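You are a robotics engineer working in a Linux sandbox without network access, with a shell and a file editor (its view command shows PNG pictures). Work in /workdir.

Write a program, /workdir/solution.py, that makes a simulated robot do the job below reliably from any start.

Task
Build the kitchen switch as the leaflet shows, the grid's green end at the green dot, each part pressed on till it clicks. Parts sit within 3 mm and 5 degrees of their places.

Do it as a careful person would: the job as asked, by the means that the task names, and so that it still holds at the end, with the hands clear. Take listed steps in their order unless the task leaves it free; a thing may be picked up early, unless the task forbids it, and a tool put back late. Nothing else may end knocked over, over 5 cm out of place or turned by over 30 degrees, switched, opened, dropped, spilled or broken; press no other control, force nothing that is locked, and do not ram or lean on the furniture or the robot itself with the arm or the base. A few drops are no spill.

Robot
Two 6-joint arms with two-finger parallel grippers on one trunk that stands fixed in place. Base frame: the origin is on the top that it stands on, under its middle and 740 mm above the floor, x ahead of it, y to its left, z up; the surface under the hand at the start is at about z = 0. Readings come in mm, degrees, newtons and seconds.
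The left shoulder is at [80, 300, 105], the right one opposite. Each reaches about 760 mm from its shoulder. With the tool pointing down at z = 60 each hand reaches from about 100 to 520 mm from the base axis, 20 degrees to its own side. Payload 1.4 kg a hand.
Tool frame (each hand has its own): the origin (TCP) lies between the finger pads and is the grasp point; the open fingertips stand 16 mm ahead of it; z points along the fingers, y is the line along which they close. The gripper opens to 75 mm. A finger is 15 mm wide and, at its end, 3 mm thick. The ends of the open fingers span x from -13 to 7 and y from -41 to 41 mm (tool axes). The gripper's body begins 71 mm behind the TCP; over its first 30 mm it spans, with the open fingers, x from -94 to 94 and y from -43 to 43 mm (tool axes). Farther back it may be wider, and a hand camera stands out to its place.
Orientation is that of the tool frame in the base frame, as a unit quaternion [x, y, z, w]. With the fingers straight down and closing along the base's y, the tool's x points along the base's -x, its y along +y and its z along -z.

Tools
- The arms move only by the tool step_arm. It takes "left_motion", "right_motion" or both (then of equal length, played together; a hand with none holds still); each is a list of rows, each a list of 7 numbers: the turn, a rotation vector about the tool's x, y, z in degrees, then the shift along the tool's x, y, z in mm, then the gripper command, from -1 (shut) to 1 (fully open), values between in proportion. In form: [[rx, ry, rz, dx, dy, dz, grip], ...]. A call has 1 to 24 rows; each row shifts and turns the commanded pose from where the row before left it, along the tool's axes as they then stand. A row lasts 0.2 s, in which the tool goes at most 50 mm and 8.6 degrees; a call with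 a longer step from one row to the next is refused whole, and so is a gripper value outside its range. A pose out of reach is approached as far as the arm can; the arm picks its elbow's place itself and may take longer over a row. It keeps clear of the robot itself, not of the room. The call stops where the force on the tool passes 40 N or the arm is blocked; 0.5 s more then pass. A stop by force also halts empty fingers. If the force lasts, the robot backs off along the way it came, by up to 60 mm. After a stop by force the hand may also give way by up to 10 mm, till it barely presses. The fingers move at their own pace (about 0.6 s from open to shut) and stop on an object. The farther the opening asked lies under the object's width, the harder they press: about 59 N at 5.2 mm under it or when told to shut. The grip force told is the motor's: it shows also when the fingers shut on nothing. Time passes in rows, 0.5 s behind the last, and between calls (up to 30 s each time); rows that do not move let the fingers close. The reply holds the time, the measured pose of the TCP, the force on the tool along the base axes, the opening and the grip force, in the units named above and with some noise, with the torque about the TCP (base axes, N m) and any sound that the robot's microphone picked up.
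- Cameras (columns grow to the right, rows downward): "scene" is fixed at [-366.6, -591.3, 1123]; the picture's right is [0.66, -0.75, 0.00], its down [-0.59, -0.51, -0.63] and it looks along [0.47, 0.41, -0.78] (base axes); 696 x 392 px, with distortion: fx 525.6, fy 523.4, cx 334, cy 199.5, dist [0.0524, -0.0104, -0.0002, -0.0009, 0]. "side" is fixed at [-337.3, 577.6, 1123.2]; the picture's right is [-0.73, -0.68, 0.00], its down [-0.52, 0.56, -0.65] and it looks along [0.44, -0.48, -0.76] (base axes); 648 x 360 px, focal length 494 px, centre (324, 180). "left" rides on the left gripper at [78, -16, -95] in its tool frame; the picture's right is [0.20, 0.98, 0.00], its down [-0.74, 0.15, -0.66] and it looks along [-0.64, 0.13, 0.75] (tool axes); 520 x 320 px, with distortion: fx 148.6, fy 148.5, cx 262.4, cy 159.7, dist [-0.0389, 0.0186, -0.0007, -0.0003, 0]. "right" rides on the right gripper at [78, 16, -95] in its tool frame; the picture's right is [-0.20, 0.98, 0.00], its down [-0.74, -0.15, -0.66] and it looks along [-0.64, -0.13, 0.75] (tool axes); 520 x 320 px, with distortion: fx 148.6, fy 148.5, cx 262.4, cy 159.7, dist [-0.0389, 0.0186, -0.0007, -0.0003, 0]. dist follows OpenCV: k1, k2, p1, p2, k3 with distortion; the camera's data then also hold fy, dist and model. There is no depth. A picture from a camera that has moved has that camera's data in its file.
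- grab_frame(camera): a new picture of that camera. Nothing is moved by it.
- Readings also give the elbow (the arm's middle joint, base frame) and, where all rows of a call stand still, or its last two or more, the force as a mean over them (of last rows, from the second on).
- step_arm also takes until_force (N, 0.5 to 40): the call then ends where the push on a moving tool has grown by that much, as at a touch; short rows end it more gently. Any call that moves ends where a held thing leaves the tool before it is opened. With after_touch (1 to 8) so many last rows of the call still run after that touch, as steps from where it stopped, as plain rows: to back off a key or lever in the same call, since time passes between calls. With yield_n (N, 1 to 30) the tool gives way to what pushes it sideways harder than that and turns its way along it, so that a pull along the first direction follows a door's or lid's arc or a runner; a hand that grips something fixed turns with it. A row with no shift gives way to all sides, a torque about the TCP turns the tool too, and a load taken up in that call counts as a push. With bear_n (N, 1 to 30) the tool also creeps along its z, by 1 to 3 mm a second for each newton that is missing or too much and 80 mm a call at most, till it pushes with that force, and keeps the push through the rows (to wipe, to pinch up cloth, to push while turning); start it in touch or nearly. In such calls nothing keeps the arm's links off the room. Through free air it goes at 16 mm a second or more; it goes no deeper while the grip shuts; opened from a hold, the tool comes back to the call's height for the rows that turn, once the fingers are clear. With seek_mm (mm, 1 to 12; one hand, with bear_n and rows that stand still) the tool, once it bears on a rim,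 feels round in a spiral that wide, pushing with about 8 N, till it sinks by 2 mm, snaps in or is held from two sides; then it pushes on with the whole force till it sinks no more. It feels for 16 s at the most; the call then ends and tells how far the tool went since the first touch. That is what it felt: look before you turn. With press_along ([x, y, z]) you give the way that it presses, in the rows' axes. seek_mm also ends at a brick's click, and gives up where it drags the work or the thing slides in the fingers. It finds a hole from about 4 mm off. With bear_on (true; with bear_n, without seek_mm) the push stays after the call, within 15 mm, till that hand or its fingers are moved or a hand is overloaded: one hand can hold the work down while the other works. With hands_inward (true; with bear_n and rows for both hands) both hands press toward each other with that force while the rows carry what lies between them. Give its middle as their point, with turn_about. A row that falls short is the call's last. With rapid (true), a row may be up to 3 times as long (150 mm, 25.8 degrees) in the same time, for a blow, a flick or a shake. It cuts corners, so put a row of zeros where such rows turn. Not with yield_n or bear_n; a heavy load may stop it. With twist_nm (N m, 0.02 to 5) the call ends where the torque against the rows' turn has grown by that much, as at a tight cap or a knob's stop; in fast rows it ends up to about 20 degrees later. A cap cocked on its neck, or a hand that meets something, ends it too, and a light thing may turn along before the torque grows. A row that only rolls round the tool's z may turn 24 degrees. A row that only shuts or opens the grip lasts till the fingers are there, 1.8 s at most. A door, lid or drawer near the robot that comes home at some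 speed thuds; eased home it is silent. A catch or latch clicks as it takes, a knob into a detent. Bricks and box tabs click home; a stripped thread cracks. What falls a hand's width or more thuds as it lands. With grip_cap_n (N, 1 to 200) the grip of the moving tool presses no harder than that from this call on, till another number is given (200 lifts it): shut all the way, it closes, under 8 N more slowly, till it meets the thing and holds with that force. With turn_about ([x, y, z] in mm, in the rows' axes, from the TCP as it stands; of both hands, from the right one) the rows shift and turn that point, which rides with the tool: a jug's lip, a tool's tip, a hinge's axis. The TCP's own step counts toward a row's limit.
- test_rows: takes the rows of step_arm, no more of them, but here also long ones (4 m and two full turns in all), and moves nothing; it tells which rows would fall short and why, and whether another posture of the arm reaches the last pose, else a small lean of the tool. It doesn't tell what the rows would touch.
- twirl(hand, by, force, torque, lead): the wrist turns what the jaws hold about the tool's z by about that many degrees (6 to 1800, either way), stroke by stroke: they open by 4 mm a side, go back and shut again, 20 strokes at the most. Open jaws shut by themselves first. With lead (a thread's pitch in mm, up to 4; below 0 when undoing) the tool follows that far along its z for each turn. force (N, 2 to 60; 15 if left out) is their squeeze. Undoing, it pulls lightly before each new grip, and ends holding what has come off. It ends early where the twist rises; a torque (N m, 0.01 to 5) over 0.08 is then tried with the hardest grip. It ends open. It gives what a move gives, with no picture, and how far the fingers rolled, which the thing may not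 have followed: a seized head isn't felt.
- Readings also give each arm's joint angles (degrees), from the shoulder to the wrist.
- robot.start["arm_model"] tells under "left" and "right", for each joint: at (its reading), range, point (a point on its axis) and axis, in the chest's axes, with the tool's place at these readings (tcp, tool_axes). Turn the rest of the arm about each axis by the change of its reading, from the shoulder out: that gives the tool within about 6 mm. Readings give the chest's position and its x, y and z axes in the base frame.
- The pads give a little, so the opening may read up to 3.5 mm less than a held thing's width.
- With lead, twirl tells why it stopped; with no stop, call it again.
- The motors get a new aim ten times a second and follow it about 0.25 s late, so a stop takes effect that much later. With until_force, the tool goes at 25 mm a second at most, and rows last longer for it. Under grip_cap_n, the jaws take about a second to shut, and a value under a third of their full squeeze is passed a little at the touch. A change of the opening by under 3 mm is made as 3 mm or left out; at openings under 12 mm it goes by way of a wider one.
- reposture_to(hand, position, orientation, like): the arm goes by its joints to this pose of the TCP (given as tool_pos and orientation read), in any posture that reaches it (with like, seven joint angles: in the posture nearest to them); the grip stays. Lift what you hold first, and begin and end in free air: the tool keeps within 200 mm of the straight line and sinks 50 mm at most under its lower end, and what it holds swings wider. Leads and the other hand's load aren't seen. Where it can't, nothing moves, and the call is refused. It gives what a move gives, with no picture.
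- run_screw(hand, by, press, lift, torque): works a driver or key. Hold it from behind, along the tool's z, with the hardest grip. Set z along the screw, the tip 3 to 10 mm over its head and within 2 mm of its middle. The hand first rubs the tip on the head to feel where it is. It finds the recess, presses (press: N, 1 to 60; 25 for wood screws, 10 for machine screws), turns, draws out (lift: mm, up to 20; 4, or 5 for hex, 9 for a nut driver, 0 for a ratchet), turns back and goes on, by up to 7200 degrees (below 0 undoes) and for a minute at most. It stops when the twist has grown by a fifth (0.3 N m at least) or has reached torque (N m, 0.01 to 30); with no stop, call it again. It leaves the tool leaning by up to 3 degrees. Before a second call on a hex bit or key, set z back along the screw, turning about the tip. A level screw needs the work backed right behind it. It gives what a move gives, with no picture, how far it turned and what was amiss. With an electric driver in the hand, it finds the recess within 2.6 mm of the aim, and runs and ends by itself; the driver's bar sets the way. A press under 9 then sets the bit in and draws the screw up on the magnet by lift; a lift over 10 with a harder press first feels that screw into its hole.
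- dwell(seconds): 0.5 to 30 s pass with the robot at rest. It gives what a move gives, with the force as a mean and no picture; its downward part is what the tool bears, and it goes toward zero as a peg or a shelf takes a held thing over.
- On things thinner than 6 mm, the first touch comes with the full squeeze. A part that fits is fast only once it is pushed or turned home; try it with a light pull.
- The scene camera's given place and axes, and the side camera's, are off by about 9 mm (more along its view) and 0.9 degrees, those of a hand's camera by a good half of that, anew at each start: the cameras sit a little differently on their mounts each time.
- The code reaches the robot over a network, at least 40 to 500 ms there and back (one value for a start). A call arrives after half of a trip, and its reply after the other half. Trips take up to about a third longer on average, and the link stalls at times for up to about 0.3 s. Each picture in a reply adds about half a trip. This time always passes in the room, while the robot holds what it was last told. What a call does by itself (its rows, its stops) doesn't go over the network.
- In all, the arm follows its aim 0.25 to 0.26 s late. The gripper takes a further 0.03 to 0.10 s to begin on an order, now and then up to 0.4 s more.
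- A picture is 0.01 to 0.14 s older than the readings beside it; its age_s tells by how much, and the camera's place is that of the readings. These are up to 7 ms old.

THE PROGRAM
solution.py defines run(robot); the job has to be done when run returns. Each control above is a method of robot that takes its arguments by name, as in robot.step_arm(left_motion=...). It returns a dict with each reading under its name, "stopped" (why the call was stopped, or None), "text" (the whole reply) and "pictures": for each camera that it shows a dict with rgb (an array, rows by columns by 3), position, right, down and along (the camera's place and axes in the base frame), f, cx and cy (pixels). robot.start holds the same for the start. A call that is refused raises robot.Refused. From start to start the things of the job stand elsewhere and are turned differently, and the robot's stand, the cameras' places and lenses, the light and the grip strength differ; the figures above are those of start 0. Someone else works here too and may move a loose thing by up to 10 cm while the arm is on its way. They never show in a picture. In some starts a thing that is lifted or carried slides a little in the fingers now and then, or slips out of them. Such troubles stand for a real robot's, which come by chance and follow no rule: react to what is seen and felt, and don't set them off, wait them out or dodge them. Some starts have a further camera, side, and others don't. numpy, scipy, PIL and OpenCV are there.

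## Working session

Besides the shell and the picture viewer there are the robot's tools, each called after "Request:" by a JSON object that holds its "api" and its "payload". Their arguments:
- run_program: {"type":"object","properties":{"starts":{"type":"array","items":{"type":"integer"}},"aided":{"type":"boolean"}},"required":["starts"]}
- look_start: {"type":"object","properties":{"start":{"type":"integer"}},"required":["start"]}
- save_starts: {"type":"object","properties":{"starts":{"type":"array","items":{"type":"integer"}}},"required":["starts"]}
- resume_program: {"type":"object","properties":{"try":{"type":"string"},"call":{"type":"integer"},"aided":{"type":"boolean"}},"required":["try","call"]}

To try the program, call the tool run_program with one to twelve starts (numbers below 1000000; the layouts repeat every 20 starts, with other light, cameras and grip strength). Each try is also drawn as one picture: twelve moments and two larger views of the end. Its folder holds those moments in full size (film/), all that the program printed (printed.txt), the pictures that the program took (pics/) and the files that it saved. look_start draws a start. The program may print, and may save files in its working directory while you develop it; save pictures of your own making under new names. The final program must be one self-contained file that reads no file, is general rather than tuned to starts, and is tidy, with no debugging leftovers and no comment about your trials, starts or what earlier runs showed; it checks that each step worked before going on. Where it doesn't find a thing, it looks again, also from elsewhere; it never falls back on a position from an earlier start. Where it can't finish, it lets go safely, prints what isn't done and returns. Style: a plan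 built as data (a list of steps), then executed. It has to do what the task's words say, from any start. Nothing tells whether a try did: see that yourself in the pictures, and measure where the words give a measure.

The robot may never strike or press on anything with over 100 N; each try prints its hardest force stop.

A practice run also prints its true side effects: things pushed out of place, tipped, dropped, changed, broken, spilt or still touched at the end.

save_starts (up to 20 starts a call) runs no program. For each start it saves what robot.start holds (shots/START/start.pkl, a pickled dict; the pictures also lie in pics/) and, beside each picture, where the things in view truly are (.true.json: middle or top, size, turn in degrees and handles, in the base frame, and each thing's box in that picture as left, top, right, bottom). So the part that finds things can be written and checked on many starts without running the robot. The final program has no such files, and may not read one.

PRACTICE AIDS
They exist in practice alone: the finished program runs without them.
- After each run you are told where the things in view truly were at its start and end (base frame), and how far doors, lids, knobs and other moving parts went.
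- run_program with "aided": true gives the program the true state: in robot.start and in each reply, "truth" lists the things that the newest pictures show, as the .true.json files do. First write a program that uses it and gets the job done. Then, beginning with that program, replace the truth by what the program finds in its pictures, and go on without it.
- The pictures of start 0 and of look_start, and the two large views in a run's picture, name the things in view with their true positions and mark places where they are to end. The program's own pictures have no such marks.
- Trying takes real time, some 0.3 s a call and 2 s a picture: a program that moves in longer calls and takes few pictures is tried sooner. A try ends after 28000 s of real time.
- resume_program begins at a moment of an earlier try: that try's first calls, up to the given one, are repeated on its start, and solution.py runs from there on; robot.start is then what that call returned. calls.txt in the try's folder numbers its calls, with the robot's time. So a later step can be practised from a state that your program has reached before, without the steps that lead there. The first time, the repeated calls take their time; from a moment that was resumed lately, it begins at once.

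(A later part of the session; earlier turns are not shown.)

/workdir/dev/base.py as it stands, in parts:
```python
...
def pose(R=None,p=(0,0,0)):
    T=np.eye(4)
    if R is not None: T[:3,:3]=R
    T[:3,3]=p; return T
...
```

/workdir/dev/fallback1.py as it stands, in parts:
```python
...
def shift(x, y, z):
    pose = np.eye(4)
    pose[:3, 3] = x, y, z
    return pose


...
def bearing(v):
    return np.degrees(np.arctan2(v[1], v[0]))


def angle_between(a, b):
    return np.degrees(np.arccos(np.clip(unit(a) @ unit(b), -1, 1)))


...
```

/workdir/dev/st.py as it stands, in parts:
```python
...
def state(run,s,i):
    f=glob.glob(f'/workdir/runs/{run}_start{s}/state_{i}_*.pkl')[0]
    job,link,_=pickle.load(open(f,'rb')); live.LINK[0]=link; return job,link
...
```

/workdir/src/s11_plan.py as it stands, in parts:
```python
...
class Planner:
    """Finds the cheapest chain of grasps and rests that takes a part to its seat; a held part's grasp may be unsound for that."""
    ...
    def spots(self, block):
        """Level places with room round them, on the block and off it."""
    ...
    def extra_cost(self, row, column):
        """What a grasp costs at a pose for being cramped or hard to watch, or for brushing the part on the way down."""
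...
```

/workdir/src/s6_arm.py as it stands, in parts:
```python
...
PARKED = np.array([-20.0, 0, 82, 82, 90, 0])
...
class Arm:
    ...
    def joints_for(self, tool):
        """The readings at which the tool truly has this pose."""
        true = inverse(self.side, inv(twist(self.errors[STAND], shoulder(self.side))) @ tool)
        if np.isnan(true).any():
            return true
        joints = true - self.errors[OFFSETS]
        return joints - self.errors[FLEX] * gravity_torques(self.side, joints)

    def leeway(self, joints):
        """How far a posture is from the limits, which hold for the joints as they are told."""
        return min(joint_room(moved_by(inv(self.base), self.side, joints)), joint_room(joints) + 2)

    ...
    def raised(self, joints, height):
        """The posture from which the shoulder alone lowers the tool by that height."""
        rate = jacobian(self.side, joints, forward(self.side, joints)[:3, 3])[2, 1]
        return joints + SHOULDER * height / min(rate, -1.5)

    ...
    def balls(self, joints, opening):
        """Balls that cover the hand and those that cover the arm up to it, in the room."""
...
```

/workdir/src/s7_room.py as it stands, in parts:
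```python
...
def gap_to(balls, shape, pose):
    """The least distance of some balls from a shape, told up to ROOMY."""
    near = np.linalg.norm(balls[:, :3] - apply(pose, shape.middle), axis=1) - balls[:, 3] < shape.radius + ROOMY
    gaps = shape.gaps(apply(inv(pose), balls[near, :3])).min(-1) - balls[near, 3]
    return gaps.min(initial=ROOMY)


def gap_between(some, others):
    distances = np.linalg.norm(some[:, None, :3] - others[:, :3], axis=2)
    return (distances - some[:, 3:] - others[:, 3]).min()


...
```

Request:
{"api": "run_program", "payload": {"starts": [21,23,24,26,27,28,29,32], "aided": true}}

```text
start 21: the program ran to its end; ended at 1578 s after 672 calls; force stops 0; side effects: none; picture: runs/035_start21/film.png
truly, at the start (base frame, mm): switch mounting block middle [244.0, -83.0, 23.0], turned 154.0 degrees; switch grid middle [388.0, 257.0, 16.0], turned 71.0 degrees; dimmer module middle [227.0, -416.0, 21.0], turned -19.0 degrees; black switch module middle [433.0, -424.0, 20.0], turned -98.0 degrees; red switch module middle [425.0, -290.0, 20.0], turned 41.0 degrees; fuse module middle [327.0, -432.0, 20.0], turned -123.0 degrees; switch cover plate middle [221.0, 241.0, 16.0], turned 44.0 degrees; fuse carrier middle [276.0, -352.0, 16.0], turned 166.0 degrees; dimmer knob middle [222.0, -314.0, 17.0], turned 29.0 degrees; switch module board middle [331.0, -337.0, 13.0], turned -90.0 degrees; switch frame board middle [292.0, 212.0, 9.0], turned -84.0 degrees; switch leaflet middle [561.0, 8.0, 133.0], turned -88.0 degrees
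truly, at the end (base frame, mm): switch mounting block middle [244.0, -82.0, 23.0], turned 154.0 degrees; switch grid middle [244.0, -82.0, 47.0], turned 155.0 degrees; dimmer module middle [277.0, -98.0, 53.0], turned 155.0 degrees; black switch module middle [255.0, -88.0, 49.0], turned 155.0 degrees; red switch module middle [233.0, -77.0, 49.0], turned -26.0 degrees; fuse module middle [211.0, -66.0, 48.0], turned -26.0 degrees; switch cover plate middle [244.0, -82.0, 52.0], turned -26.0 degrees; fuse carrier middle [211.0, -67.0, 64.0], turned -26.0 degrees; dimmer knob middle [277.0, -98.0, 74.0], turned 137.0 degrees; switch module board middle [331.0, -337.0, 13.0], turned -90.0 degrees; switch frame board middle [292.0, 212.0, 9.0], turned -84.0 degrees
cpu 179 calls 672

start 23: the program ran to its end; ended at 10919 s after 3735 calls; force stops 0; side effects: none; picture: runs/035_start23/film.png
truly, at the start (base frame, mm): switch mounting block middle [244.0, 11.0, 23.0], turned 180.0 degrees; switch grid middle [343.0, 311.0, 18.0], turned -73.0 degrees; dimmer module middle [378.0, -324.0, 21.0], turned 11.0 degrees; black switch module middle [289.0, -254.0, 20.0], turned 172.0 degrees; red switch module middle [254.0, -197.0, 20.0], turned -69.0 degrees; fuse module middle [317.0, -321.0, 20.0], turned -18.0 degrees; switch cover plate middle [191.0, 242.0, 16.0], turned 54.0 degrees; fuse carrier middle [280.0, -158.0, 16.0], turned -86.0 degrees; dimmer knob middle [226.0, -142.0, 17.0], turned -17.0 degrees; switch frame board middle [292.0, 269.0, 9.0], turned -94.0 degrees; switch module board middle [288.0, -237.0, 13.0], turned -87.0 degrees; switch leaflet middle [548.0, 11.0, 133.0], turned -92.0 degrees
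truly, at the end (base frame, mm): switch mounting block middle [244.0, 11.0, 23.0], turned 180.0 degrees; switch grid middle [244.0, 11.0, 47.0], turned -180.0 degrees; dimmer module middle [281.0, 11.0, 53.0], turned -180.0 degrees; black switch module middle [256.0, 11.0, 49.0], turned -180.0 degrees; red switch module middle [232.0, 11.0, 49.0], turned 180.0 degrees; fuse module middle [207.0, 11.0, 48.0], turned 0.0 degrees; switch cover plate middle [244.0, 11.0, 52.0], turned -180.0 degrees; fuse carrier middle [361.0, -166.0, 16.0], turned -72.0 degrees; dimmer knob middle [235.0, -128.0, 17.0], turned -15.0 degrees; switch frame board middle [292.0, 269.0, 9.0], turned -94.0 degrees; switch module board middle [299.0, -214.0, 13.0], turned -85.0 degrees
fit dimmer: the dimmer is no longer where it was
fit fuse carrier: the fuse carrier didn't get to its place
fit fuse carrier: the fuse carrier didn't get to its place
fit fuse carrier: the fuse carrier didn't get to its place
fit fuse carrier: the fuse carrier didn't get to its place
fit fuse carrier: the fuse carrier didn't get to its place
fit fuse carrier: the fuse carrier didn't get to its place
fit fuse carrier: the fuse carrier didn't get to its place
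fit fuse carrier: the fuse carrier didn't get to its place
fit fuse carrier: the fuse carrier didn't get to its place
fit fuse carrier: the fuse carrier didn't get to its place
FAILED Step(action='fit', subject='fuse carrier', attempts=10)
cpu 1500 calls 3735

start 24: the program ran to its end; ended at 1716 s after 692 calls; force stops 0; side effects: none; picture: runs/035_start24/film.png
truly, at the start (base frame, mm): switch mounting block middle [230.0, 36.0, 23.0], turned 5.0 degrees; switch grid middle [394.0, 260.0, 14.0], turned -96.0 degrees; dimmer module middle [236.0, -208.0, 21.0], turned 144.0 degrees; black switch module middle [425.0, -105.0, 20.0], turned 150.0 degrees; red switch module middle [373.0, -278.0, 17.0], turned -78.0 degrees; fuse module middle [263.0, -112.0, 20.0], turned 0.0 degrees; switch cover plate middle [270.0, 403.0, 16.0], turned 121.0 degrees; fuse carrier middle [393.0, -165.0, 16.0], turned 77.0 degrees; dimmer knob middle [439.0, -204.0, 17.0], turned 83.0 degrees; switch frame board middle [340.0, 356.0, 9.0], turned -88.0 degrees; switch module board middle [335.0, -168.0, 13.0], turned -86.0 degrees; switch leaflet middle [586.0, 52.0, 133.0], turned -93.0 degrees
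truly, at the end (base frame, mm): switch mounting block middle [230.0, 36.0, 23.0], turned 5.0 degrees; switch grid middle [230.0, 36.0, 47.0], turned 5.0 degrees; dimmer module middle [194.0, 32.0, 53.0], turned -175.0 degrees; black switch module middle [218.0, 34.0, 49.0], turned -174.0 degrees; red switch module middle [243.0, 37.0, 49.0], turned 5.0 degrees; fuse module middle [267.0, 39.0, 48.0], turned -174.0 degrees; switch cover plate middle [230.0, 36.0, 52.0], turned 5.0 degrees; fuse carrier middle [267.0, 39.0, 64.0], turned -174.0 degrees; dimmer knob middle [194.0, 32.0, 74.0], turned -10.0 degrees; switch frame board middle [340.0, 356.0, 9.0], turned -87.0 degrees; switch module board middle [335.0, -168.0, 13.0], turned -86.0 degrees
fit dimmer: the dimmer is no longer where it was
cpu 176 calls 692

start 26: the program ran to its end; ended at 1960 s after 809 calls; force stops 0; side effects: none; picture: runs/035_start26/film.png
truly, at the start (base frame, mm): switch mounting block middle [249.0, -115.0, 23.0], turned -30.0 degrees; switch grid middle [364.0, 132.0, 19.0], turned -94.0 degrees; dimmer module middle [341.0, -484.0, 19.0], turned -104.0 degrees; black switch module middle [299.0, -399.0, 20.0], turned 134.0 degrees; red switch module middle [373.0, -295.0, 20.0], turned 110.0 degrees; fuse module middle [412.0, -486.0, 17.0], turned -78.0 degrees; switch cover plate middle [279.0, 222.0, 16.0], turned 92.0 degrees; fuse carrier middle [420.0, -405.0, 16.0], turned 101.0 degrees; dimmer knob middle [225.0, -257.0, 10.0], turned -178.0 degrees; switch module board middle [319.0, -377.0, 13.0], turned -89.0 degrees; switch leaflet middle [583.0, -222.0, 133.0], turned -93.0 degrees; switch frame board middle [314.0, 135.0,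 9.0], turned -94.0 degrees
truly, at the end (base frame, mm): switch mounting block middle [249.0, -115.0, 23.0], turned -30.0 degrees; switch grid middle [249.0, -115.0, 47.0], turned -30.0 degrees; dimmer module middle [217.0, -97.0, 53.0], turned -30.0 degrees; black switch module middle [238.0, -109.0, 49.0], turned -31.0 degrees; red switch module middle [259.0, -122.0, 50.0], turned 150.0 degrees; fuse module middle [281.0, -134.0, 48.0], turned -31.0 degrees; switch cover plate middle [249.0, -115.0, 52.0], turned -30.0 degrees; fuse carrier middle [281.0, -134.0, 64.0], turned 149.0 degrees; dimmer knob middle [217.0, -97.0, 74.0], turned -104.0 degrees; switch module board middle [319.0, -377.0, 13.0], turned -89.0 degrees; switch frame board middle [308.0, 136.0, 9.0], turned -94.0 degrees; switch leaflet middle [583.0, -222.0, 133.0], turned -93.0 degrees
fit cover: the cover slipped out of the fingers
cpu 189 calls 809

start 27: the program ran to its end; ended at 1545 s after 657 calls; force stops 0; side effects: none; picture: runs/035_start27/film.png
truly, at the start (base frame, mm): switch mounting block middle [248.0, -32.0, 23.0], turned -45.0 degrees; switch grid middle [384.0, 277.0, 18.0], turned -131.0 degrees; dimmer module middle [420.0, -318.0, 21.0], turned -110.0 degrees; black switch module middle [279.0, -238.0, 20.0], turned -161.0 degrees; red switch module middle [347.0, -390.0, 17.0], turned -81.0 degrees; fuse module middle [337.0, -233.0, 20.0], turned 28.0 degrees; switch cover plate middle [235.0, 304.0, 16.0], turned 122.0 degrees; fuse carrier middle [394.0, -239.0, 16.0], turned 48.0 degrees; dimmer knob middle [444.0, -171.0, 12.0], turned -106.0 degrees; switch module board middle [330.0, -280.0, 13.0], turned -90.0 degrees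; switch frame board middle [333.0, 242.0, 9.0], turned -103.0 degrees; switch leaflet middle [591.0, -80.0, 133.0], turned -90.0 degrees
truly, at the end (base frame, mm): switch mounting block middle [248.0, -32.0, 23.0], turned -45.0 degrees; switch grid middle [248.0, -32.0, 47.0], turned -45.0 degrees; dimmer module middle [222.0, -6.0, 53.0], turned 135.0 degrees; black switch module middle [239.0, -23.0, 49.0], turned -45.0 degrees; red switch module middle [257.0, -41.0, 50.0], turned -46.0 degrees; fuse module middle [274.0, -58.0, 48.0], turned -46.0 degrees; switch cover plate middle [248.0, -32.0, 52.0], turned 135.0 degrees; fuse carrier middle [274.0, -58.0, 64.0], turned -46.0 degrees; dimmer knob middle [222.0, -6.0, 75.0], turned -13.0 degrees; switch module board middle [330.0, -280.0, 13.0], turned -90.0 degrees; switch frame board middle [333.0, 242.0, 9.0], turned -103.0 degrees; switch leaflet middle [591.0, -80.0, 133.0], turned -90.0 degrees
cpu 161 calls 657

start 28: the program ran to its end; ended at 1895 s after 697 calls; force stops 0; side effects: none; picture: runs/035_start28/film.png
truly, at the start (base frame, mm): switch mounting block middle [299.0, -16.0, 23.0], turned 171.0 degrees; switch grid middle [430.0, 181.0, 16.0], turned 100.0 degrees; dimmer module middle [339.0, -276.0, 21.0], turned 117.0 degrees; black switch module middle [271.0, -269.0, 20.0], turned 106.0 degrees; red switch module middle [397.0, -245.0, 20.0], turned -172.0 degrees; fuse module middle [429.0, -305.0, 20.0], turned 98.0 degrees; switch cover plate middle [258.0, 230.0, 16.0], turned -41.0 degrees; fuse carrier middle [335.0, -384.0, 11.0], turned -109.0 degrees; dimmer knob middle [222.0, -247.0, 17.0], turned -112.0 degrees; switch module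 board middle [329.0, -273.0, 13.0], turned -94.0 degrees; switch frame board middle [330.0, 226.0, 9.0], turned -97.0 degrees; switch leaflet middle [598.0, -40.0, 133.0], turned -88.0 degrees
truly, at the end (base frame, mm): switch mounting block middle [299.0, -16.0, 23.0], turned 171.0 degrees; switch grid middle [299.0, -16.0, 47.0], turned 171.0 degrees; dimmer module middle [335.0, -22.0, 53.0], turned 171.0 degrees; black switch module middle [311.0, -18.0, 49.0], turned 171.0 degrees; red switch module middle [287.0, -14.0, 49.0], turned 171.0 degrees; fuse module middle [263.0, -10.0, 48.0], turned 170.0 degrees; switch cover plate middle [299.0, -16.0, 52.0], turned -9.0 degrees; fuse carrier middle [263.0, -10.0, 64.0], turned 170.0 degrees; dimmer knob middle [335.0, -22.0, 75.0], turned 113.0 degrees; switch module board middle [329.0, -273.0, 13.0], turned -94.0 degrees; switch frame board middle [330.0, 226.0, 9.0], turned -97.0 degrees
fit black switch: the black switch is no longer where it was
cpu 181 calls 697

start 29: the program ran to its end; ended at 1786 s after 650 calls; force stops 0; side effects: none; picture: runs/035_start29/film.png
truly, at the start (base frame, mm): switch mounting block middle [236.0, -79.0, 23.0], turned -38.0 degrees; switch grid middle [432.0, 200.0, 16.0], turned 81.0 degrees; dimmer module middle [248.0, -423.0, 21.0], turned 24.0 degrees; black switch module middle [310.0, -430.0, 20.0], turned -142.0 degrees; red switch module middle [331.0, -330.0, 20.0], turned -167.0 degrees; fuse module middle [437.0, -265.0, 20.0], turned 14.0 degrees; switch cover plate middle [227.0, 213.0, 16.0], turned 135.0 degrees; fuse carrier middle [385.0, -424.0, 16.0], turned 13.0 degrees; dimmer knob middle [296.0, -273.0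, 17.0], turned -68.0 degrees; switch module board middle [346.0, -337.0, 13.0], turned -83.0 degrees; switch frame board middle [330.0, 170.0, 9.0], turned -90.0 degrees; switch leaflet middle [603.0, -53.0, 133.0], turned -89.0 degrees
truly, at the end (base frame, mm): switch mounting block middle [236.0, -79.0, 23.0], turned -38.0 degrees; switch grid middle [236.0, -79.0, 47.0], turned -37.0 degrees; dimmer module middle [207.0, -56.0, 53.0], turned -37.0 degrees; black switch module middle [226.0, -71.0, 49.0], turned -38.0 degrees; red switch module middle [245.0, -86.0, 49.0], turned 142.0 degrees; fuse module middle [265.0, -101.0, 48.0], turned -37.0 degrees; switch cover plate middle [236.0, -79.0, 52.0], turned 142.0 degrees; fuse carrier middle [265.0, -101.0, 64.0], turned -38.0 degrees; dimmer knob middle [207.0, -56.0, 74.0], turned 133.0 degrees; switch module board middle [346.0, -337.0, 13.0], turned -83.0 degrees; switch frame board middle [330.0, 170.0, 9.0], turned -90.0 degrees
cpu 162 calls 650

start 32: the program ran to its end; ended at 1837 s after 722 calls; force stops 1, the hardest at 40 N; side effects: none; picture: runs/035_start32/film.png
truly, at the start (base frame, mm): switch mounting block middle [258.0, 59.0, 23.0], turned -79.0 degrees; switch grid middle [381.0, 284.0, 18.0], turned 79.0 degrees; dimmer module middle [334.0, -195.0, 21.0], turned -156.0 degrees; black switch module middle [425.0, -175.0, 20.0], turned -88.0 degrees; red switch module middle [308.0, -124.0, 20.0], turned 169.0 degrees; fuse module middle [249.0, -175.0, 20.0], turned 43.0 degrees; switch cover plate middle [237.0, 378.0, 16.0], turned 84.0 degrees; fuse carrier middle [379.0, -111.0, 16.0], turned 170.0 degrees; dimmer knob middle [320.0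, -298.0, 10.0], turned 45.0 degrees; switch frame board middle [320.0, 331.0, 9.0], turned -92.0 degrees; switch module board middle [330.0, -180.0, 13.0], turned -90.0 degrees; switch leaflet middle [600.0, 99.0, 133.0], turned -88.0 degrees
truly, at the end (base frame, mm): switch mounting block middle [258.0, 59.0, 23.0], turned -79.0 degrees; switch grid middle [258.0, 59.0, 47.0], turned -79.0 degrees; dimmer module middle [251.0, 95.0, 53.0], turned -79.0 degrees; black switch module middle [255.0, 71.0, 49.0], turned -79.0 degrees; red switch module middle [260.0, 47.0, 49.0], turned -79.0 degrees; fuse module middle [264.0, 23.0, 48.0], turned -79.0 degrees; switch cover plate middle [258.0, 59.0, 52.0], turned -79.0 degrees; fuse carrier middle [265.0, 23.0, 64.0], turned -80.0 degrees; dimmer knob middle [251.0, 95.0, 74.0], turned 4.0 degrees; switch frame board middle [320.0, 331.0, 9.0], turned -92.0 degrees; switch module board middle [330.0, -180.0, 13.0], turned -90.0 degrees; switch leaflet middle [600.0, 99.0, 133.0], turned -88.0 degrees
cpu 216 calls 722
```

```bash
cd /workdir; grep -n "STEP" runs/035_start23/notes.txt | head -12; sed -n '/STEP fit fuse carrier/,$p' runs/035_start23/notes.txt | grep -v "land\|descend\|slip?\|spot" | head -90 | cut -c1-170
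```

```text
1:   0 STEP survey table
28: 126 STEP fit grid
60: 173 STEP fit dimmer
113: 275 STEP fit dimmer
119: 302 STEP fit black switch
199: 418 STEP fit red switch
252: 503 STEP fit fuse module
303: 587 STEP fit cover
342: 646 STEP fit fuse carrier
424: 938 STEP fit fuse carrier
508:1258 STEP fit fuse carrier
590:1558 STEP fit fuse carrier
 646 STEP fit fuse carrier
 657   recognised fuse carrier 0.39 (array([ 281.72, -157.46,   17.59]), 79)
 657   HOME? fuse carrier 0.39 182.1 -48.1 111.3 False 0
 657   shove right -59.99999999999999 29.939755625215817
 676   recognised fuse carrier 0.35 (array([ 295.73, -181.84,   17.4 ]), 77)
 676   HOME? fuse carrier 0.35 209.9 -48.2 95.4 False 0
 676   shove right 119.99999999999999 29.68015374755212
 694   recognised fuse carrier 0.28 (array([ 283.87, -156.19,   17.11]), 77)
 694   HOME? fuse carrier 0.28 181.7 -48.5 99.1 False 0
 694   shove right -59.99999999999999 29.353554355889905
 713   recognised fuse carrier 0.37 (array([ 300.65, -182.19,   17.67]), 78)
 713   HOME? fuse carrier 0.37 212.3 -48.0 95.6 False 0
 713   shove right 119.99999999999999 30.02771222997153
 731   recognised fuse carrier 0.37 (array([ 285.69, -157.04,   17.  ]), 78)
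 731   HOME? fuse carrier 0.37 183.2 -48.6 94.2 False 0
 731   shove right -59.99999999999999 29.282015547527127
 750   recognised fuse carrier 0.35 (array([ 301.98, -184.25,   17.01]), 79)
 750   HOME? fuse carrier 0.35 214.8 -48.7 96.1 False 0
 750   shove right 119.99999999999999 29.441749600153518
 768   recognised fuse carrier 0.33 (array([ 287.58, -158.1 ,   17.87]), 92)
 768   HOME? fuse carrier 0.33 184.9 -48.5 108.7 False 0
 768   shove right -59.99999999999999 29.04542160420931
 788   recognised fuse carrier 0.36 (array([ 303.68, -185.97,   17.23]), 78)
 788   HOME? fuse carrier 0.36 217.1 -48.4 95.3 False 0
 788   shove right 119.99999999999999 29.447922002687662
 805   recognised fuse carrier 0.41 (array([ 287.77, -158.78,   18.53]), 91)
 805   HOME? fuse carrier 0.41 185.6 -47.8 107.6 False 0
 805   shove right -59.99999999999999 29.9323663149872
 823   recognised fuse carrier 0.29 (array([ 306.47, -185.51,   16.71]), 80)
 823   HOME? fuse carrier 0.29 217.9 -49.0 93.5 False 0
 823   shove right 119.99999999999999 29.06388863451418
 842   recognised fuse carrier 0.41 (array([ 293.7 , -159.92,   17.24]), 78)
 842   HOME? fuse carrier 0.41 189.3 -48.4 95.3 False 0
 842   shove right -59.99999999999999 29.518874609064444
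 859   recognised fuse carrier 0.37 (array([ 309.23, -187.37,   16.92]), 77)
 859   HOME? fuse carrier 0.37 220.8 -48.6 95.1 False 0
 859   shove right 119.99999999999999 29.057265718409425
 877   recognised fuse carrier 0.43 (array([ 295.44, -162.79,   17.97]), 78)
 877   HOME? fuse carrier 0.43 192.7 -47.6 94.9 False 0
 877   shove right -59.99999999999999 30.175578383119504
 893   recognised fuse carrier 0.38 (array([ 310.88, -191.06,   17.7 ]), 78)
 893   HOME? fuse carrier 0.38 224.8 -47.9 95.5 False 0
 893   shove right 20.0 29.983138748342903
 910   recognised fuse carrier 0.24 (array([ 328.43, -183.43,   17.05]), 78)
 910   HOME? fuse carrier 0.24 226.9 -48.6 98.4 False 0
 910   shove right 20.0 29.109477913756592
 929   recognised fuse carrier 0.35 (array([ 348.08, -175.38,   16.76]), 78)
 929   HOME? fuse carrier 0.35 231.5 -48.9 100.0 False 0
 929   shove right 20.0 28.62466312855185
 938 TROUBLE the fuse carrier didn't get to its place
 938 STEP fit fuse carrier
 949   recognised fuse carrier 0.34 (array([ 369.97, -169.74,   17.6 ]), 77)
 949   HOME? fuse carrier 0.34 241.3 -47.9 101.9 False 0
 949   shove right -160.00000000000003 28.904379722731665
 969   recognised fuse carrier 0.30 (array([ 349.19, -176.27,   16.17]), 76)
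 969   HOME? fuse carrier 0.30 232.9 -49.4 98.2 False 0
 969   shove right 20.0 27.661226663931952
 987   recognised fuse carrier 0.30 (array([ 371.93, -170.65,   16.44]), 79)
 987   HOME? fuse carrier 0.30 243.3 -49.2 103.2 False 0
 987   shove right -160.00000000000003 28.010223626339414
1003   recognised fuse carrier 0.29 (array([ 351.63, -179.82,   17.07]), 78)
1003   HOME? fuse carrier 0.29 237.2 -48.5 101.0 False 0
1003   shove right 20.0 28.944528147877893
1023   recognised fuse carrier 0.37 (array([ 371.52, -171.96,   17.02]), 79)
1023   HOME? fuse carrier 0.37 244.0 -48.6 102.7 False 0
1023   shove right -160.00000000000003 28.52243042311589
1043   recognised fuse carrier 0.33 (array([ 349.75, -180.31,   16.26]), 77)
1043   HOME? fuse carrier 0.33 236.5 -49.3 99.5 False 0
1043   shove right 20.0 27.86880000608634
1060   recognised fuse carrier 0.27 (array([ 370.4 , -173.62,   16.81]), 80)
1060   HOME? fuse carrier 0.27 244.4 -48.9 103.1 False 0
1060   shove right 119.99999999999999 28.383221916120775
1078   recognised fuse carrier 0.38 (array([ 358.95, -147.94,   16.89]), 76)
1078   HOME? fuse carrier 0.38 218.0 -48.6 103.1 False 0
1078   shove right -59.99999999999999 28.009625202258942
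1095   recognised fuse carrier 0.38 (array([ 374.98, -169.83,   16.68]), 76)
1095   HOME? fuse carrier 0.38 244.5 -48.8 90.5 False 0
1095   shove right -160.00000000000003 27.926442541382485
1113   recognised fuse carrier 0.25 (array([ 348.5 , -167.71,   17.16]), 79)
1113   gone knob 0.07039014908890076
1131   recognised knob 0.57 (array([ 232.45, -138.15,   17.43]), 2)
1131   HOME? fuse carrier 0.25 226.1 -48.5 110.0 False 0
1131   shove right 20.0 29.120050538091107
1151   recognised fuse carrier 0.33 (array([ 368.7 , -152.88,   16.  ]), 78)
1151   HOME? fuse carrier 0.33 228.2 -49.6 101.3 False 0
1151   shove right -160.00000000000003 27.464505943211233
1172   recognised fuse carrier 0.33 (array([ 348.14, -159.77,   16.43]), 74)
1172   HOME? fuse carrier 0.33 219.4 -49.0 98.3 False 0
1172   shove right 20.0 27.69499231065601
1192   recognised fuse carrier 0.35 (array([ 372.44, -155.61,   16.74]), 75)
```

```bash
cd /workdir; sed -n '/planning regrasps/,$p' src/s11_plan.py
```

```text
# ---------------------------------------------------------------------- planning regrasps

MOST_TILT = 68.0

Leg = namedtuple("Leg", "arm start grasp stop final")


def lifted_outline(shape, pose):
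    """A shape's edges as balls without size, a little above the ground."""
    return np.pad(apply(pose, shape.lines[0][::4]) + 7 * UP, ((0, 0), (0, 1)))


class Planner:
    """Finds the cheapest chain of grasps and rests that takes a part to its seat; a held part's grasp may be unsound for that."""

    def __init__(self, room, block, part, barred, sound):
        self.room, self.part, self.barred = room, part, barred
        self.obstacles = room.obstacles(but=[part])
        self.holds = [(arm, grasp) for arm in room.arms for grasp in part.grasps]
        holders = [arm for arm in room.arms if arm.held is part]
        self.holds += [(arm, Grasp(inv(arm.grasp), arm.held_width, arm.loose_opening, 0)) for arm in holders]
        self.gauges = {key: room.gauge(*key, self.obstacles) for key in {(arm, grasp.opening) for arm, grasp in self.holds}}
        starts = [part.pose @ symmetry for symmetry in part.shape.symmetries]
        seats = [block.pose @ part.seat @ symmetry for symmetry in part.shape.symmetries]
        rests, self.rest_costs = self.rests(block)
        self.poses, self.count = starts + seats + rests, len(starts)
        downward = -np.array([pose[2, :3] for pose in self.poses]) @ np.array([grasp.pose[:3, 2] for _, grasp in self.holds]).T
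        tilts = np.degrees(np.arccos(np.clip(downward, -1, 1)))
        self.costs = np.where(tilts < MOST_TILT, 0.5 + 0.3 * (tilts / 45) ** 3, np.inf)
        self.costs[self.count:2 * self.count] += 0.6 * (tilts[self.count:2 * self.count] / 45) ** 2
        self.costs += [0.15 * (arm.name != part.hand) + grasp.cost / 2 for arm, grasp in self.holds]
        if holders:
            self.costs[:self.count] = np.inf
            self.costs[self.count:2 * self.count, -1] += 0 if sound else np.inf
        self.checked, self.standing = np.isinf(self.costs), {}
        if holders:
            self.costs[0, -1] = 0

    def spots(self, block):
        """Level places with room round them, on the block and off it."""
        points = np.stack(np.meshgrid(np.arange(170, 460, 20), np.arange(-500, 501, 20)), axis=-1).reshape(-1, 2)
        circle = [(np.cos(a), np.sin(a)) for a in np.arange(12) * np.pi / 6]
        reach = self.part.shape.radius
        heights = np.array([support_heights(points + offset, self.obstacles)
                            for offset in [(0, 0), *(k * reach * np.array(c) for k in (0.5, 1) for c in circle)]])
        tall = np.array([support_heights(points + (reach + k) * np.array(c), self.obstacles) for k in (15, 40) for c in circle])
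        cramp = (tall > heights[0] + 4).mean(0) + np.linalg.norm(points - self.part.middle[:2], axis=1) / 1500
        spots = []
        for i in np.argsort(cramp):
            spot = np.array([*points[i], heights[0, i]])
            if np.ptp(heights[:, i]) < 0.5 and spot[2] < 12 and all(np.linalg.norm(spot - other) > 70 for other in spots):
                spots.append(spot)
        on_block = [(x, y, BLOCK_TOP) for x, y in [(94, 0), (94, 44), (88, 46), (45, 50), (0, 50)]] if reach < 40 else []
        mirrored = {(a * x, b * y, z) for x, y, z in on_block for a in (-1, 1) for b in (-1, 1)}
        return spots[:12] + [apply(block.pose, spot) for spot in sorted(mirrored)]

    def rests(self, block):
        poses, costs = [], []
        for spot, (tilt, cost) in itertools.product(self.spots(block), self.part.rests.items()):
            pose = resting(self.part.shape, turn(0, -tilt, 0), 0)
            poses += [shift(*spot) @ yaw @ pose for yaw in yaws(0, 360, 30)]
            costs += [cost + np.linalg.norm(spot[:2] - self.part.middle[:2]) / 3000] * 12
        return poses, np.array(costs)

    def stands(self, row):
        """Whether the part would have level ground under it and room round it at a rest."""
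        if row not in self.standing:
            shape, pose = self.part.shape, self.poses[row]
            corners, middle = apply(pose, shape.corners), apply(pose, shape.middle)
            ground = corners[:, 2].min()
            feet = corners[corners[:, 2] < ground + 1.5]
            feet = feet + 4 * (feet - middle) / np.linalg.norm((feet - middle)[:, :2], axis=1, keepdims=True)
            self.standing[row] = (np.abs(support_heights(feet, self.obstacles) - ground).max() < 0.6
                                  and all(gap_to(lifted_outline(shape, pose), *thing) > 6 for thing in self.obstacles))
        return self.standing[row]

    def extra_cost(self, row, column):
        """What a grasp costs at a pose for being cramped or hard to watch, or for brushing the part on the way down."""
        arm, grasp = self.holds[column]
        at_seat = self.count <= row < 2 * self.count
        if row >= 2 * self.count and not self.stands(row):
            self.costs[row] = np.inf
            return np.inf
        grace = 2.0 * (arm.held is self.part and column == len(self.holds) - 1)
        tool = shift(0, 0, 0.3 * self.part.entry if at_seat else grace) @ self.poses[row] @ grasp.pose
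        joints = arm.joints_for(tool)
        gap, brush, clearance = np.inf, np.inf, self.gauges[arm, grasp.opening]
        if arm.leeway(joints) + grace < 5:
            return np.inf
        if at_seat and arm.leeway(arm.joints_for(shift(0, 0, 0.7 * self.part.entry) @ tool)) + grace < 4:
            return np.inf
        for height in (0, 12, 20, 6, 30, 55):
            raised = arm.raised(joints, height)
            gap = min(gap, clearance(raised) + 0.5 * (height > 0) + grace)
            if height:
                brush = min(brush, gap_to(arm.balls(raised, grasp.opening)[0], self.part.shape, tool @ inv(grasp.pose)) + grace)
            if min(gap, brush) < 0.7:
                return np.inf
        gap = min(gap + 4, *(clearance(joints + way * np.eye(6)[j] * 0.8) + 2.5 + grace for j in (0, 3) for way in (-1, 1)))
        sight = angle_between((tool @ MOUNTS[arm.side])[:3, 2], -UP)
        tried = sum(other is arm and max(apart(tool, pose)) < 9 for other, pose in self.barred)
        reach = np.linalg.norm((tool[:3, 3] - shoulder(arm.side))[:2])
        return (0.6 * ramp(gap, 5, 0) + 0.6 * ramp(brush, 3, 0) + 0.3 * ramp(arm.leeway(joints), 10, 5) + 0.5 * tried
                + (0.1 + 0.6 * at_seat) * ramp(sight, 50, 90) + 0.4 * ramp(reach, 450, 550) + 0.3 * ramp(reach, 170, 110))

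    def cheapest(self, costs):
        """The cost and the (row, column) pairs of the best chain of up to four grasps."""
        starts, seats, rests = np.split(costs, [self.count, 2 * self.count])
        holding, trail, best = starts.min(0), [], (np.inf, [])
        for _ in range(4):
            column = np.argmin(holding + seats.min(0))
            if holding[column] + seats[:, column].min() < best[0]:
                total, chain = holding[column] + seats[:, column].min(), [(self.count + seats[:, column].argmin(), column)]
                for lying, before in trail[::-1]:
                    row = np.argmin(lying + rests[:, column])
                    chain += [(2 * self.count + row, column), (2 * self.count + row, np.argmin(before + rests[row]))]
                    column = chain[-1][1]
                best = total, [(starts[:, column].argmin(), column)] + chain[::-1]
            if not len(rests) or best[0] < holding.min() + 1.5:
                break
            trail.append(((holding + rests).min(1) + self.rest_costs, holding))
            holding = (trail[-1][0][:, None] + rests).min(0)
        return best

    def first_leg(self):
        """The first leg of the best chain; grasps are checked only when they come up in one."""
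        best = (np.inf, [])
        for turn_count in itertools.count():
            bound, chain = self.cheapest(self.costs)
            if best[0] <= bound + turn_count / 1500:
                break
            for row, column in sorted(chain):
                if not self.checked[row, column]:
                    extra = self.extra_cost(row, column)
                    self.costs[row, column] += extra
                    self.checked[row, column] = True
                    bound += extra
                    if extra > 0.1:
                        break
            else:
                best = min(best, (bound, chain))
        if not best[1]:
            raise NoWay(f"there is no way to take the {self.part.name}")
        (start, column), (stop, _) = best[1][:2]
        self.best, self.turns = best, turn_count  # DEV
        arm, grasp = self.holds[column]
        return Leg(arm, self.poses[start], grasp, self.poses[stop], stop < 2 * self.count)
```

View /workdir/runs/035_start23/film.png

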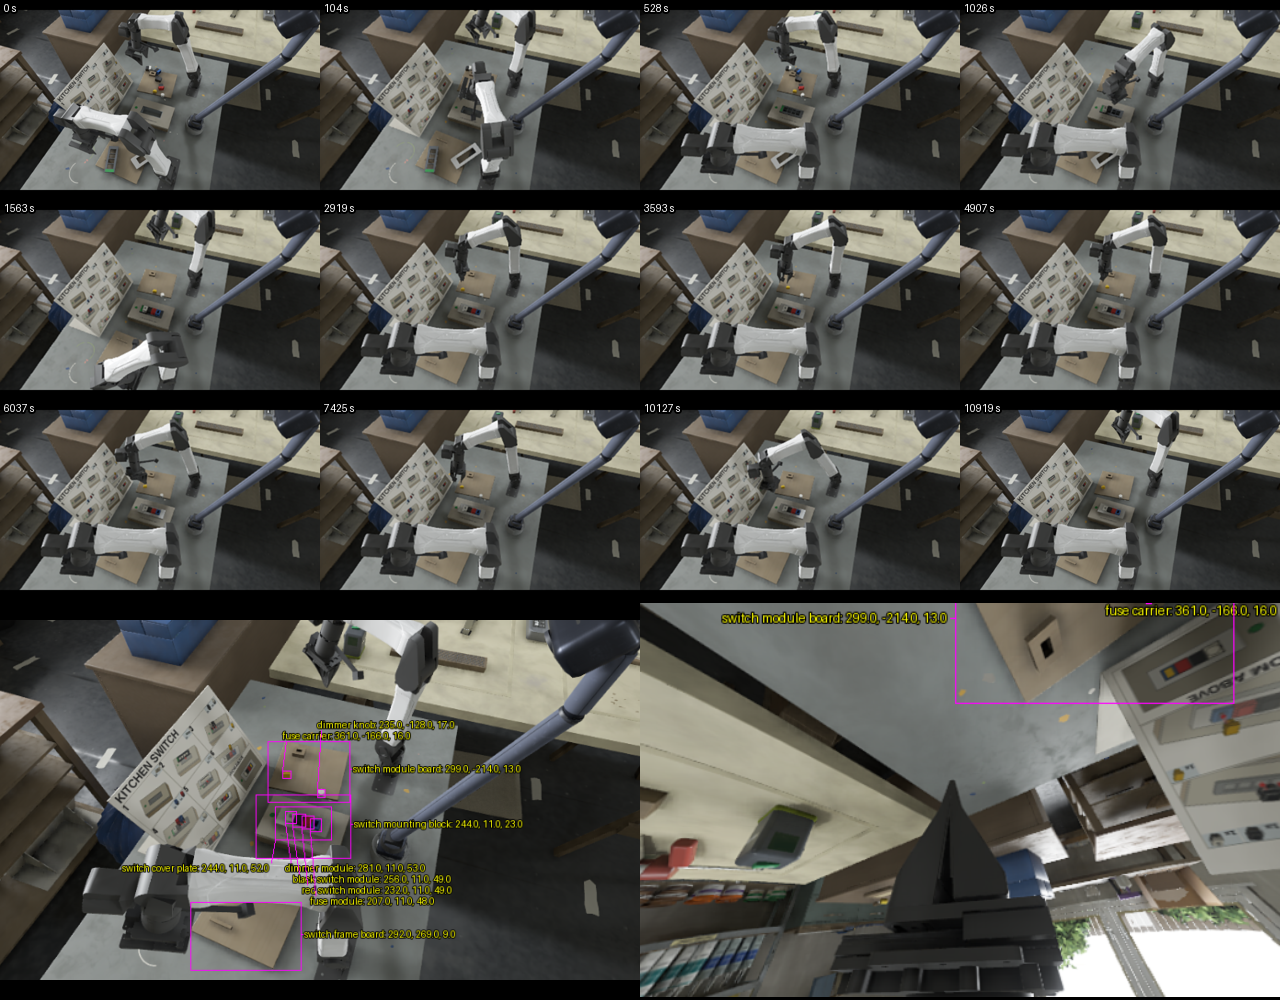

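```bash
cd /workdir; cat > dev/t43.py <<'E'
from st import *
job,link=state('035',23,7); part=job.parts['fuse carrier']; room=job.room; block=job.scout.block
print(part.middle,angle_between(part.pose[:3,2],UP),bearing(part.pose[:,2]), part.pose)
P=Planner(room,block,part,[],True)
rows=range(2*P.count)
for c,(arm,g) in enumerate(P.holds):
    e=[P.costs[r,c]+P.extra_cost(r,c) if np.isfinite(P.costs[r,c]) else np.inf for r in rows]
    if g.opening>39 and g.opening<41 or np.isfinite(e).any():
        tool=P.poses[2]@g.pose; lw=[arm.leeway(arm.joints_for(P.poses[r]@g.pose)) for r in (2,3)]
        print(arm.name[0],'%.1f o%d'%(g.width,g.opening),'z',g.pose[:3,2],'x',g.pose[:3,0],np.round(e,1),np.round(lw,0))
E
cd dev; python3 t43.py
```

```text
[ 280.7  -157.86   16.11] 78.4205102051688 93.17859780322095 [[  -0.01    1.     -0.05  280.52]
 [  -0.2     0.05    0.98 -154.63]
 [   0.98    0.02    0.2    16.77]
 [   0.      0.      0.      1.  ]]
l 23.7 o40 z [ 0.  0. -1.] x [-1.  0.  0.] [inf inf 0.8 0.7] [ 8. 18.]
l 23.7 o33 z [ 0.  0. -1.] x [-1.  0.  0.] [inf inf 0.9 0.8] [ 8. 18.]
l 23.7 o51 z [ 0.  0. -1.] x [-1.  0.  0.] [inf inf 0.8 0.7] [ 8. 18.]
l 23.7 o40 z [ 0.  0. -1.] x [ 1. -0.  0.] [inf inf 0.7 0.8] [18.  8.]
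l 23.7 o33 z [ 0.  0. -1.] x [ 1. -0.  0.] [inf inf 0.8 0.9] [18.  8.]
l 23.7 o51 z [ 0.  0. -1.] x [ 1. -0.  0.] [inf inf 0.7 0.8] [18.  8.]
l 23.7 o40 z [-0.26  0.   -0.97] x [-0.97  0.    0.26] [inf inf 0.7 0.9] [16.  8.]
l 23.7 o33 z [-0.26  0.   -0.97] x [-0.97  0.    0.26] [inf inf 0.9 1.1] [16.  8.]
l 23.7 o51 z [-0.26  0.   -0.97] x [-0.97  0.    0.26] [inf inf 0.8 1. ] [16.  8.]
l 23.7 o40 z [-0.26  0.   -0.97] x [ 0.97 -0.   -0.26] [inf inf inf inf] [25. -1.]
l 23.7 o40 z [-0.42  0.   -0.91] x [-0.91  0.    0.42] [inf inf inf inf] [21. -0.]
l 23.7 o40 z [-0.54  0.   -0.84] x [-0.84  0.    0.54] [inf inf inf inf] [25. -7.]
l 23.7 o40 z [-0.64  0.   -0.77] x [-0.77  0.    0.64] [inf inf inf inf] [ 28. -13.]
l 23.7 o40 z [-0.64  0.   -0.77] x [ 0.77 -0.   -0.64] [inf inf inf inf] [ 35. -18.]
l 23.7 o40 z [-0.74  0.   -0.67] x [-0.67  0.    0.74] [inf inf inf inf] [ 32. -19.]
l 23.7 o40 z [-0.74  0.   -0.67] x [ 0.67 -0.   -0.74] [inf inf inf inf] [ 37. -24.]
l 23.7 o40 z [-0.83  0.   -0.56] x [-0.56  0.    0.83] [ 1. inf inf inf] [ 34. -27.]
l 23.7 o33 z [-0.83  0.   -0.56] x [-0.56  0.    0.83] [1.2 inf inf inf] [ 34. -27.]
l 23.7 o51 z [-0.83  0.   -0.56] x [-0.56  0.    0.83] [1.1 inf inf inf] [ 34. -27.]
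l 23.7 o40 z [-0.83  0.   -0.56] x [ 0.56 -0.   -0.83] [inf inf inf inf] [ 34. -31.]
l 23.7 o40 z [-0.91  0.   -0.41] x [-0.41  0.    0.91] [ 1. inf inf inf] [ 24. -36.]
l 23.7 o33 z [-0.91  0.   -0.41] x [-0.41  0.    0.91] [1.1 inf inf inf] [ 24. -36.]
l 23.7 o51 z [-0.91  0.   -0.41] x [-0.41  0.    0.91] [ 1. inf inf inf] [ 24. -36.]
l 23.7 o40 z [-0.91  0.   -0.41] x [ 0.41 -0.   -0.91] [inf inf inf inf] [ 24. -41.]
l 23.7 o40 z [-0.97  0.   -0.22] x [-0.22  0.    0.97] [inf inf inf inf] [ 14. -47.]
l 23.7 o40 z [-0.97  0.   -0.22] x [ 0.22 -0.   -0.97] [inf inf inf inf] [ 13. -52.]
l 14.4 o30 z [-0.   -0.64 -0.77] x [ 0.    0.77 -0.64] [inf inf inf 2.7] [-45.  46.]
l 14.4 o24 z [-0.   -0.64 -0.77] x [ 0.    0.77 -0.64] [inf inf inf 2.7] [-45.  46.]
l 14.4 o42 z [-0.   -0.64 -0.77] x [ 0.    0.77 -0.64] [inf inf inf 2.8] [-45.  46.]
l 14.4 o30 z [-0.   -0.82 -0.57] x [ 0.    0.57 -0.82] [inf inf inf 3.7] [-51.  32.]
l 14.4 o24 z [-0.   -0.82 -0.57] x [ 0.    0.57 -0.82] [inf inf inf 3.6] [-51.  32.]
l 14.4 o42 z [-0.   -0.82 -0.57] x [ 0.    0.57 -0.82] [inf inf inf 3.8] [-51.  32.]
r 23.7 o40 z [ 0.  0. -1.] x [-1.  0.  0.] [inf inf 0.6 0.5] [ 8. 18.]
r 23.7 o33 z [ 0.  0. -1.] x [-1.  0.  0.] [inf inf 0.8 0.7] [ 8. 18.]
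r 23.7 o51 z [ 0.  0. -1.] x [-1.  0.  0.] [inf inf 0.7 0.6] [ 8. 18.]
r 23.7 o40 z [ 0.  0. -1.] x [ 1. -0.  0.] [inf inf 0.5 0.6] [18.  8.]
r 23.7 o33 z [ 0.  0. -1.] x [ 1. -0.  0.] [inf inf 0.7 0.8] [18.  8.]
r 23.7 o51 z [ 0.  0. -1.] x [ 1. -0.  0.] [inf inf 0.6 0.7] [18.  8.]
r 23.7 o40 z [-0.26  0.   -0.97] x [-0.97  0.    0.26] [inf inf 0.6 0.7] [15.  9.]
r 23.7 o33 z [-0.26  0.   -0.97] x [-0.97  0.    0.26] [inf inf 0.7 0.9] [15.  9.]
r 23.7 o51 z [-0.26  0.   -0.97] x [-0.97  0.    0.26] [inf inf 0.6 0.8] [15.  9.]
r 23.7 o40 z [-0.26  0.   -0.97] x [ 0.97 -0.   -0.26] [inf inf 0.7 inf] [25. -0.]
r 23.7 o33 z [-0.26  0.   -0.97] x [ 0.97 -0.   -0.26] [inf inf 0.8 inf] [25. -0.]
r 23.7 o51 z [-0.26  0.   -0.97] x [ 0.97 -0.   -0.26] [inf inf 0.7 inf] [25. -0.]
r 23.7 o40 z [-0.42  0.   -0.91] x [-0.91  0.    0.42] [inf inf inf inf] [21.  1.]
r 23.7 o40 z [-0.54  0.   -0.84] x [-0.84  0.    0.54] [inf inf inf inf] [24. -5.]
r 23.7 o40 z [-0.64  0.   -0.77] x [-0.77  0.    0.64] [inf inf inf inf] [ 27. -11.]
r 23.7 o40 z [-0.64  0.   -0.77] x [ 0.77 -0.   -0.64] [inf inf inf inf] [ 33. -18.]
r 23.7 o40 z [-0.74  0.   -0.67] x [-0.67  0.    0.74] [inf inf inf inf] [ 31. -19.]
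r 23.7 o40 z [-0.74  0.   -0.67] x [ 0.67 -0.   -0.74] [inf inf inf inf] [ 35. -24.]
r 23.7 o40 z [-0.83  0.   -0.56] x [-0.56  0.    0.83] [inf inf inf inf] [ 30. -27.]
r 23.7 o40 z [-0.83  0.   -0.56] x [ 0.56 -0.   -0.83] [inf inf inf inf] [ 30. -32.]
r 23.7 o40 z [-0.91  0.   -0.41] x [-0.41  0.    0.91] [inf inf inf inf] [ 21. -37.]
r 23.7 o40 z [-0.91  0.   -0.41] x [ 0.41 -0.   -0.91] [0.6 inf inf inf] [ 20. -41.]
r 23.7 o33 z [-0.91  0.   -0.41] x [ 0.41 -0.   -0.91] [ 1. inf inf inf] [ 20. -41.]
r 23.7 o51 z [-0.91  0.   -0.41] x [ 0.41 -0.   -0.91] [0.6 inf inf inf] [ 20. -41.]
r 23.7 o40 z [-0.97  0.   -0.22] x [-0.22  0.    0.97] [inf inf inf inf] [ 11. -51.]
r 23.7 o40 z [-0.97  0.   -0.22] x [ 0.22 -0.   -0.97] [0.5 inf inf inf] [  9. -54.]
r 23.7 o33 z [-0.97  0.   -0.22] x [ 0.22 -0.   -0.97] [0.9 inf inf inf] [  9. -54.]
r 23.7 o51 z [-0.97  0.   -0.22] x [ 0.22 -0.   -0.97] [0.6 inf inf inf] [  9. -54.]
r 14.4 o30 z [-0.   -0.64 -0.77] x [ 0.    0.77 -0.64] [inf inf 2.6 inf] [ 49. -44.]
r 14.4 o24 z [-0.   -0.64 -0.77] x [ 0.    0.77 -0.64] [inf inf 2.6 inf] [ 49. -44.]
r 14.4 o42 z [-0.   -0.64 -0.77] x [ 0.    0.77 -0.64] [inf inf 2.7 inf] [ 49. -44.]
r 14.4 o30 z [-0.   -0.82 -0.57] x [ 0.    0.57 -0.82] [inf inf 3.6 inf] [ 34. -99.]
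r 14.4 o24 z [-0.   -0.82 -0.57] x [ 0.    0.57 -0.82] [inf inf 3.5 inf] [ 34. -99.]
r 14.4 o42 z [-0.   -0.82 -0.57] x [ 0.    0.57 -0.82] [inf inf 3.6 inf] [ 34. -99.]
```

```bash
cd /workdir; cat > dev/t43.py <<'E'
from st import *
job,link=state('035',23,7); part=job.parts['fuse carrier']; room=job.room; block=job.scout.block
P=Planner(room,block,part,[],True)
for c,(arm,g) in enumerate(P.holds):
    if abs(g.opening-40.2)>.1 or g.pose[2,2]>-.5: continue
    tool=shift(0,0,4.5)@P.poses[2]@g.pose; q=arm.joints_for(tool); other=[a for a in room.arms if a is not arm][0]
    out=[]
    for h in (0,30,55):
        hand,fore,upper=arm.balls(arm.raised(q,h),g.opening); coarse=np.vstack([hand[::15],hand[-31:],fore[:3]])
        oh,*ol=other.balls(PARKED,other.opening); ob=np.vstack([oh[::7]+(0,0,0,15),oh[-11:],*ol])
        out.append(np.round([gap_between(coarse,upper)-5,gap_between(np.vstack([coarse,fore]),ob)-15,gap_to(coarse,ROBOT_FEET,np.eye(4))-5,min(gap_to(np.vstack([hand,fore]),*t) for t in P.obstacles)]))
    rests=[r for r in range(4,len(P.poses)) if np.isfinite(P.costs[r,c]) and np.isfinite(P.extra_cost(r,c))] if g.pose[2,2]<-.8 else []
    print(arm.name[0],'%d'%angle_between(g.pose[:3,2],-UP),'x',g.pose[:3,0],*out,len(rests),{tuple(np.round(P.poses[r][:3,3],-1)) for r in rests} if len(rests)<10 else '')
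print(np.round(P.spots(block)))
E
cd dev; python3 t43.py; python3 - <<'E'
import cv2
a=cv2.imread('/workdir/start0/pics/000_scene.png'); b=cv2.imread('/workdir/start0/pics/000_side.png')
import numpy as np
cv2.imwrite('/workdir/v/a.png',np.vstack([cv2.resize(a,(1044,588)),cv2.resize(b,(1044,580))]))
E
```

```text
l 0 x [-1.  0.  0.] [160. 189.  35.   5.] [160. 203.  35.  31.] [160. 217.  35.  40.] 0 set()
l 0 x [ 1. -0.  0.] [160. 215.  30.   5.] [160. 224.  20.  31.] [160. 233.  14.  40.] 0 set()
l 14 x [-0.97  0.    0.26] [158. 173.  17.   5.] [158. 189.  20.  31.] [158. 204.  17.  40.] 0 set()
l 14 x [ 0.97 -0.   -0.26] [160. 210.   3.   5.] [160. 221.  -4.  31.] [160. 230.  -9.  40.] 0 set()
l 25 x [-0.91  0.    0.42] [156. 168. -11.   5.] [156. 183.  -6.  31.] [156. 199. -10.  40.] 33 
l 32 x [-0.84  0.    0.54] [153. 167. -28.   5.] [153. 181. -24.  31.] [153. 196. -28.  40.] 45 
l 39 x [-0.77  0.    0.64] [151. 167. -41.   5.] [151. 180. -37.  31.] [151. 193. -41.  40.] 0 set()
l 39 x [ 0.77 -0.   -0.64] [158. 174. -27.   5.] [158. 191. -29.  31.] [158. 208. -31.  40.] 0 set()
l 48 x [-0.67  0.    0.74] [149. 170. -56.   5.] [149. 179. -50.  31.] [149. 190. -53.  40.] 0 set()
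l 48 x [ 0.67 -0.   -0.74] [156. 170. -28.   5.] [156. 187. -29.  31.] [156. 202. -30.  40.] 0 set()
l 56 x [-0.56  0.    0.83] [147. 171. -68.   5.] [147. 178. -61.  25.] [147. 187. -62.  40.] 0 set()
l 56 x [ 0.56 -0.   -0.83] [154. 167. -28.   5.] [154. 182. -28.  30.] [154. 198. -28.  40.] 0 set()
r 0 x [-1.  0.  0.] [160. 165.  35.   5.] [160. 177.  35.  29.] [160. 189.  35.  40.] 0 set()
r 0 x [ 1. -0.  0.] [160. 194.  35.   5.] [160. 201.  33.  30.] [160. 209.  24.  40.] 0 set()
r 14 x [-0.97  0.    0.26] [160. 148.  14.   5.] [160. 162.  10.  30.] [160. 175.  13.  40.] 0 set()
r 14 x [ 0.97 -0.   -0.26] [160. 187.  15.   5.] [160. 197.   9.  30.] [160. 205.   3.  40.] 0 set()
r 25 x [-0.91  0.    0.42] [160. 142. -12.   5.] [160. 156. -16.  30.] [160. 169. -13.  40.] 27 
r 32 x [-0.84  0.    0.54] [158. 141. -29.   5.] [158. 154. -33.  30.] [158. 167. -30.  40.] 66 
r 39 x [-0.77  0.    0.64] [157. 142. -41.   5.] [157. 153. -45.  30.] [157. 164. -43.  40.] 0 set()
r 39 x [ 0.77 -0.   -0.64] [160. 149. -15.   5.] [160. 164. -16.  30.] [160. 179. -19.  40.] 0 set()
r 48 x [-0.67  0.    0.74] [156. 144. -53.   5.] [156. 152. -57.  30.] [156. 162. -56.  40.] 0 set()
r 48 x [ 0.67 -0.   -0.74] [160. 145. -16.   5.] [160. 160. -17.  30.] [160. 174. -18.  40.] 0 set()
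r 56 x [-0.56  0.    0.83] [155. 146. -63.   4.] [155. 152. -65.  25.] [155. 159. -67.  37.] 0 set()
r 56 x [ 0.56 -0.   -0.83] [158. 142. -21.   5.] [158. 155. -23.  29.] [158. 169. -19.  40.] 0 set()
[[ 290. -160.    9.]
 [ 250. -220.    9.]
 [ 350. -200.    9.]
 [ 210. -280.    9.]
 [ 390.  -60.    0.]
 [ 290. -400.    0.]
 [ 290. -280.    9.]
 [ 210. -400.    0.]
 [ 370. -400.    0.]
 [ 450. -360.    0.]
 [ 250. -460.    0.]
 [ 170. -120.    0.]
 [ 337.   56.   45.]
 [ 337.   12.   45.]
 [ 337.  -32.   45.]
 [ 331.   58.   45.]
 [ 331.  -34.   45.]
 [ 288.   62.   45.]
 [ 288.  -38.   45.]
 [ 243.   62.   45.]
 [ 243.  -38.   45.]
 [ 198.   62.   45.]
 [ 198.  -38.   45.]
 [ 155.   58.   45.]
 [ 155.  -34.   45.]
 [ 149.   56.   45.]
 [ 149.   12.   45.]
 [ 149.  -32.   45.]]
```

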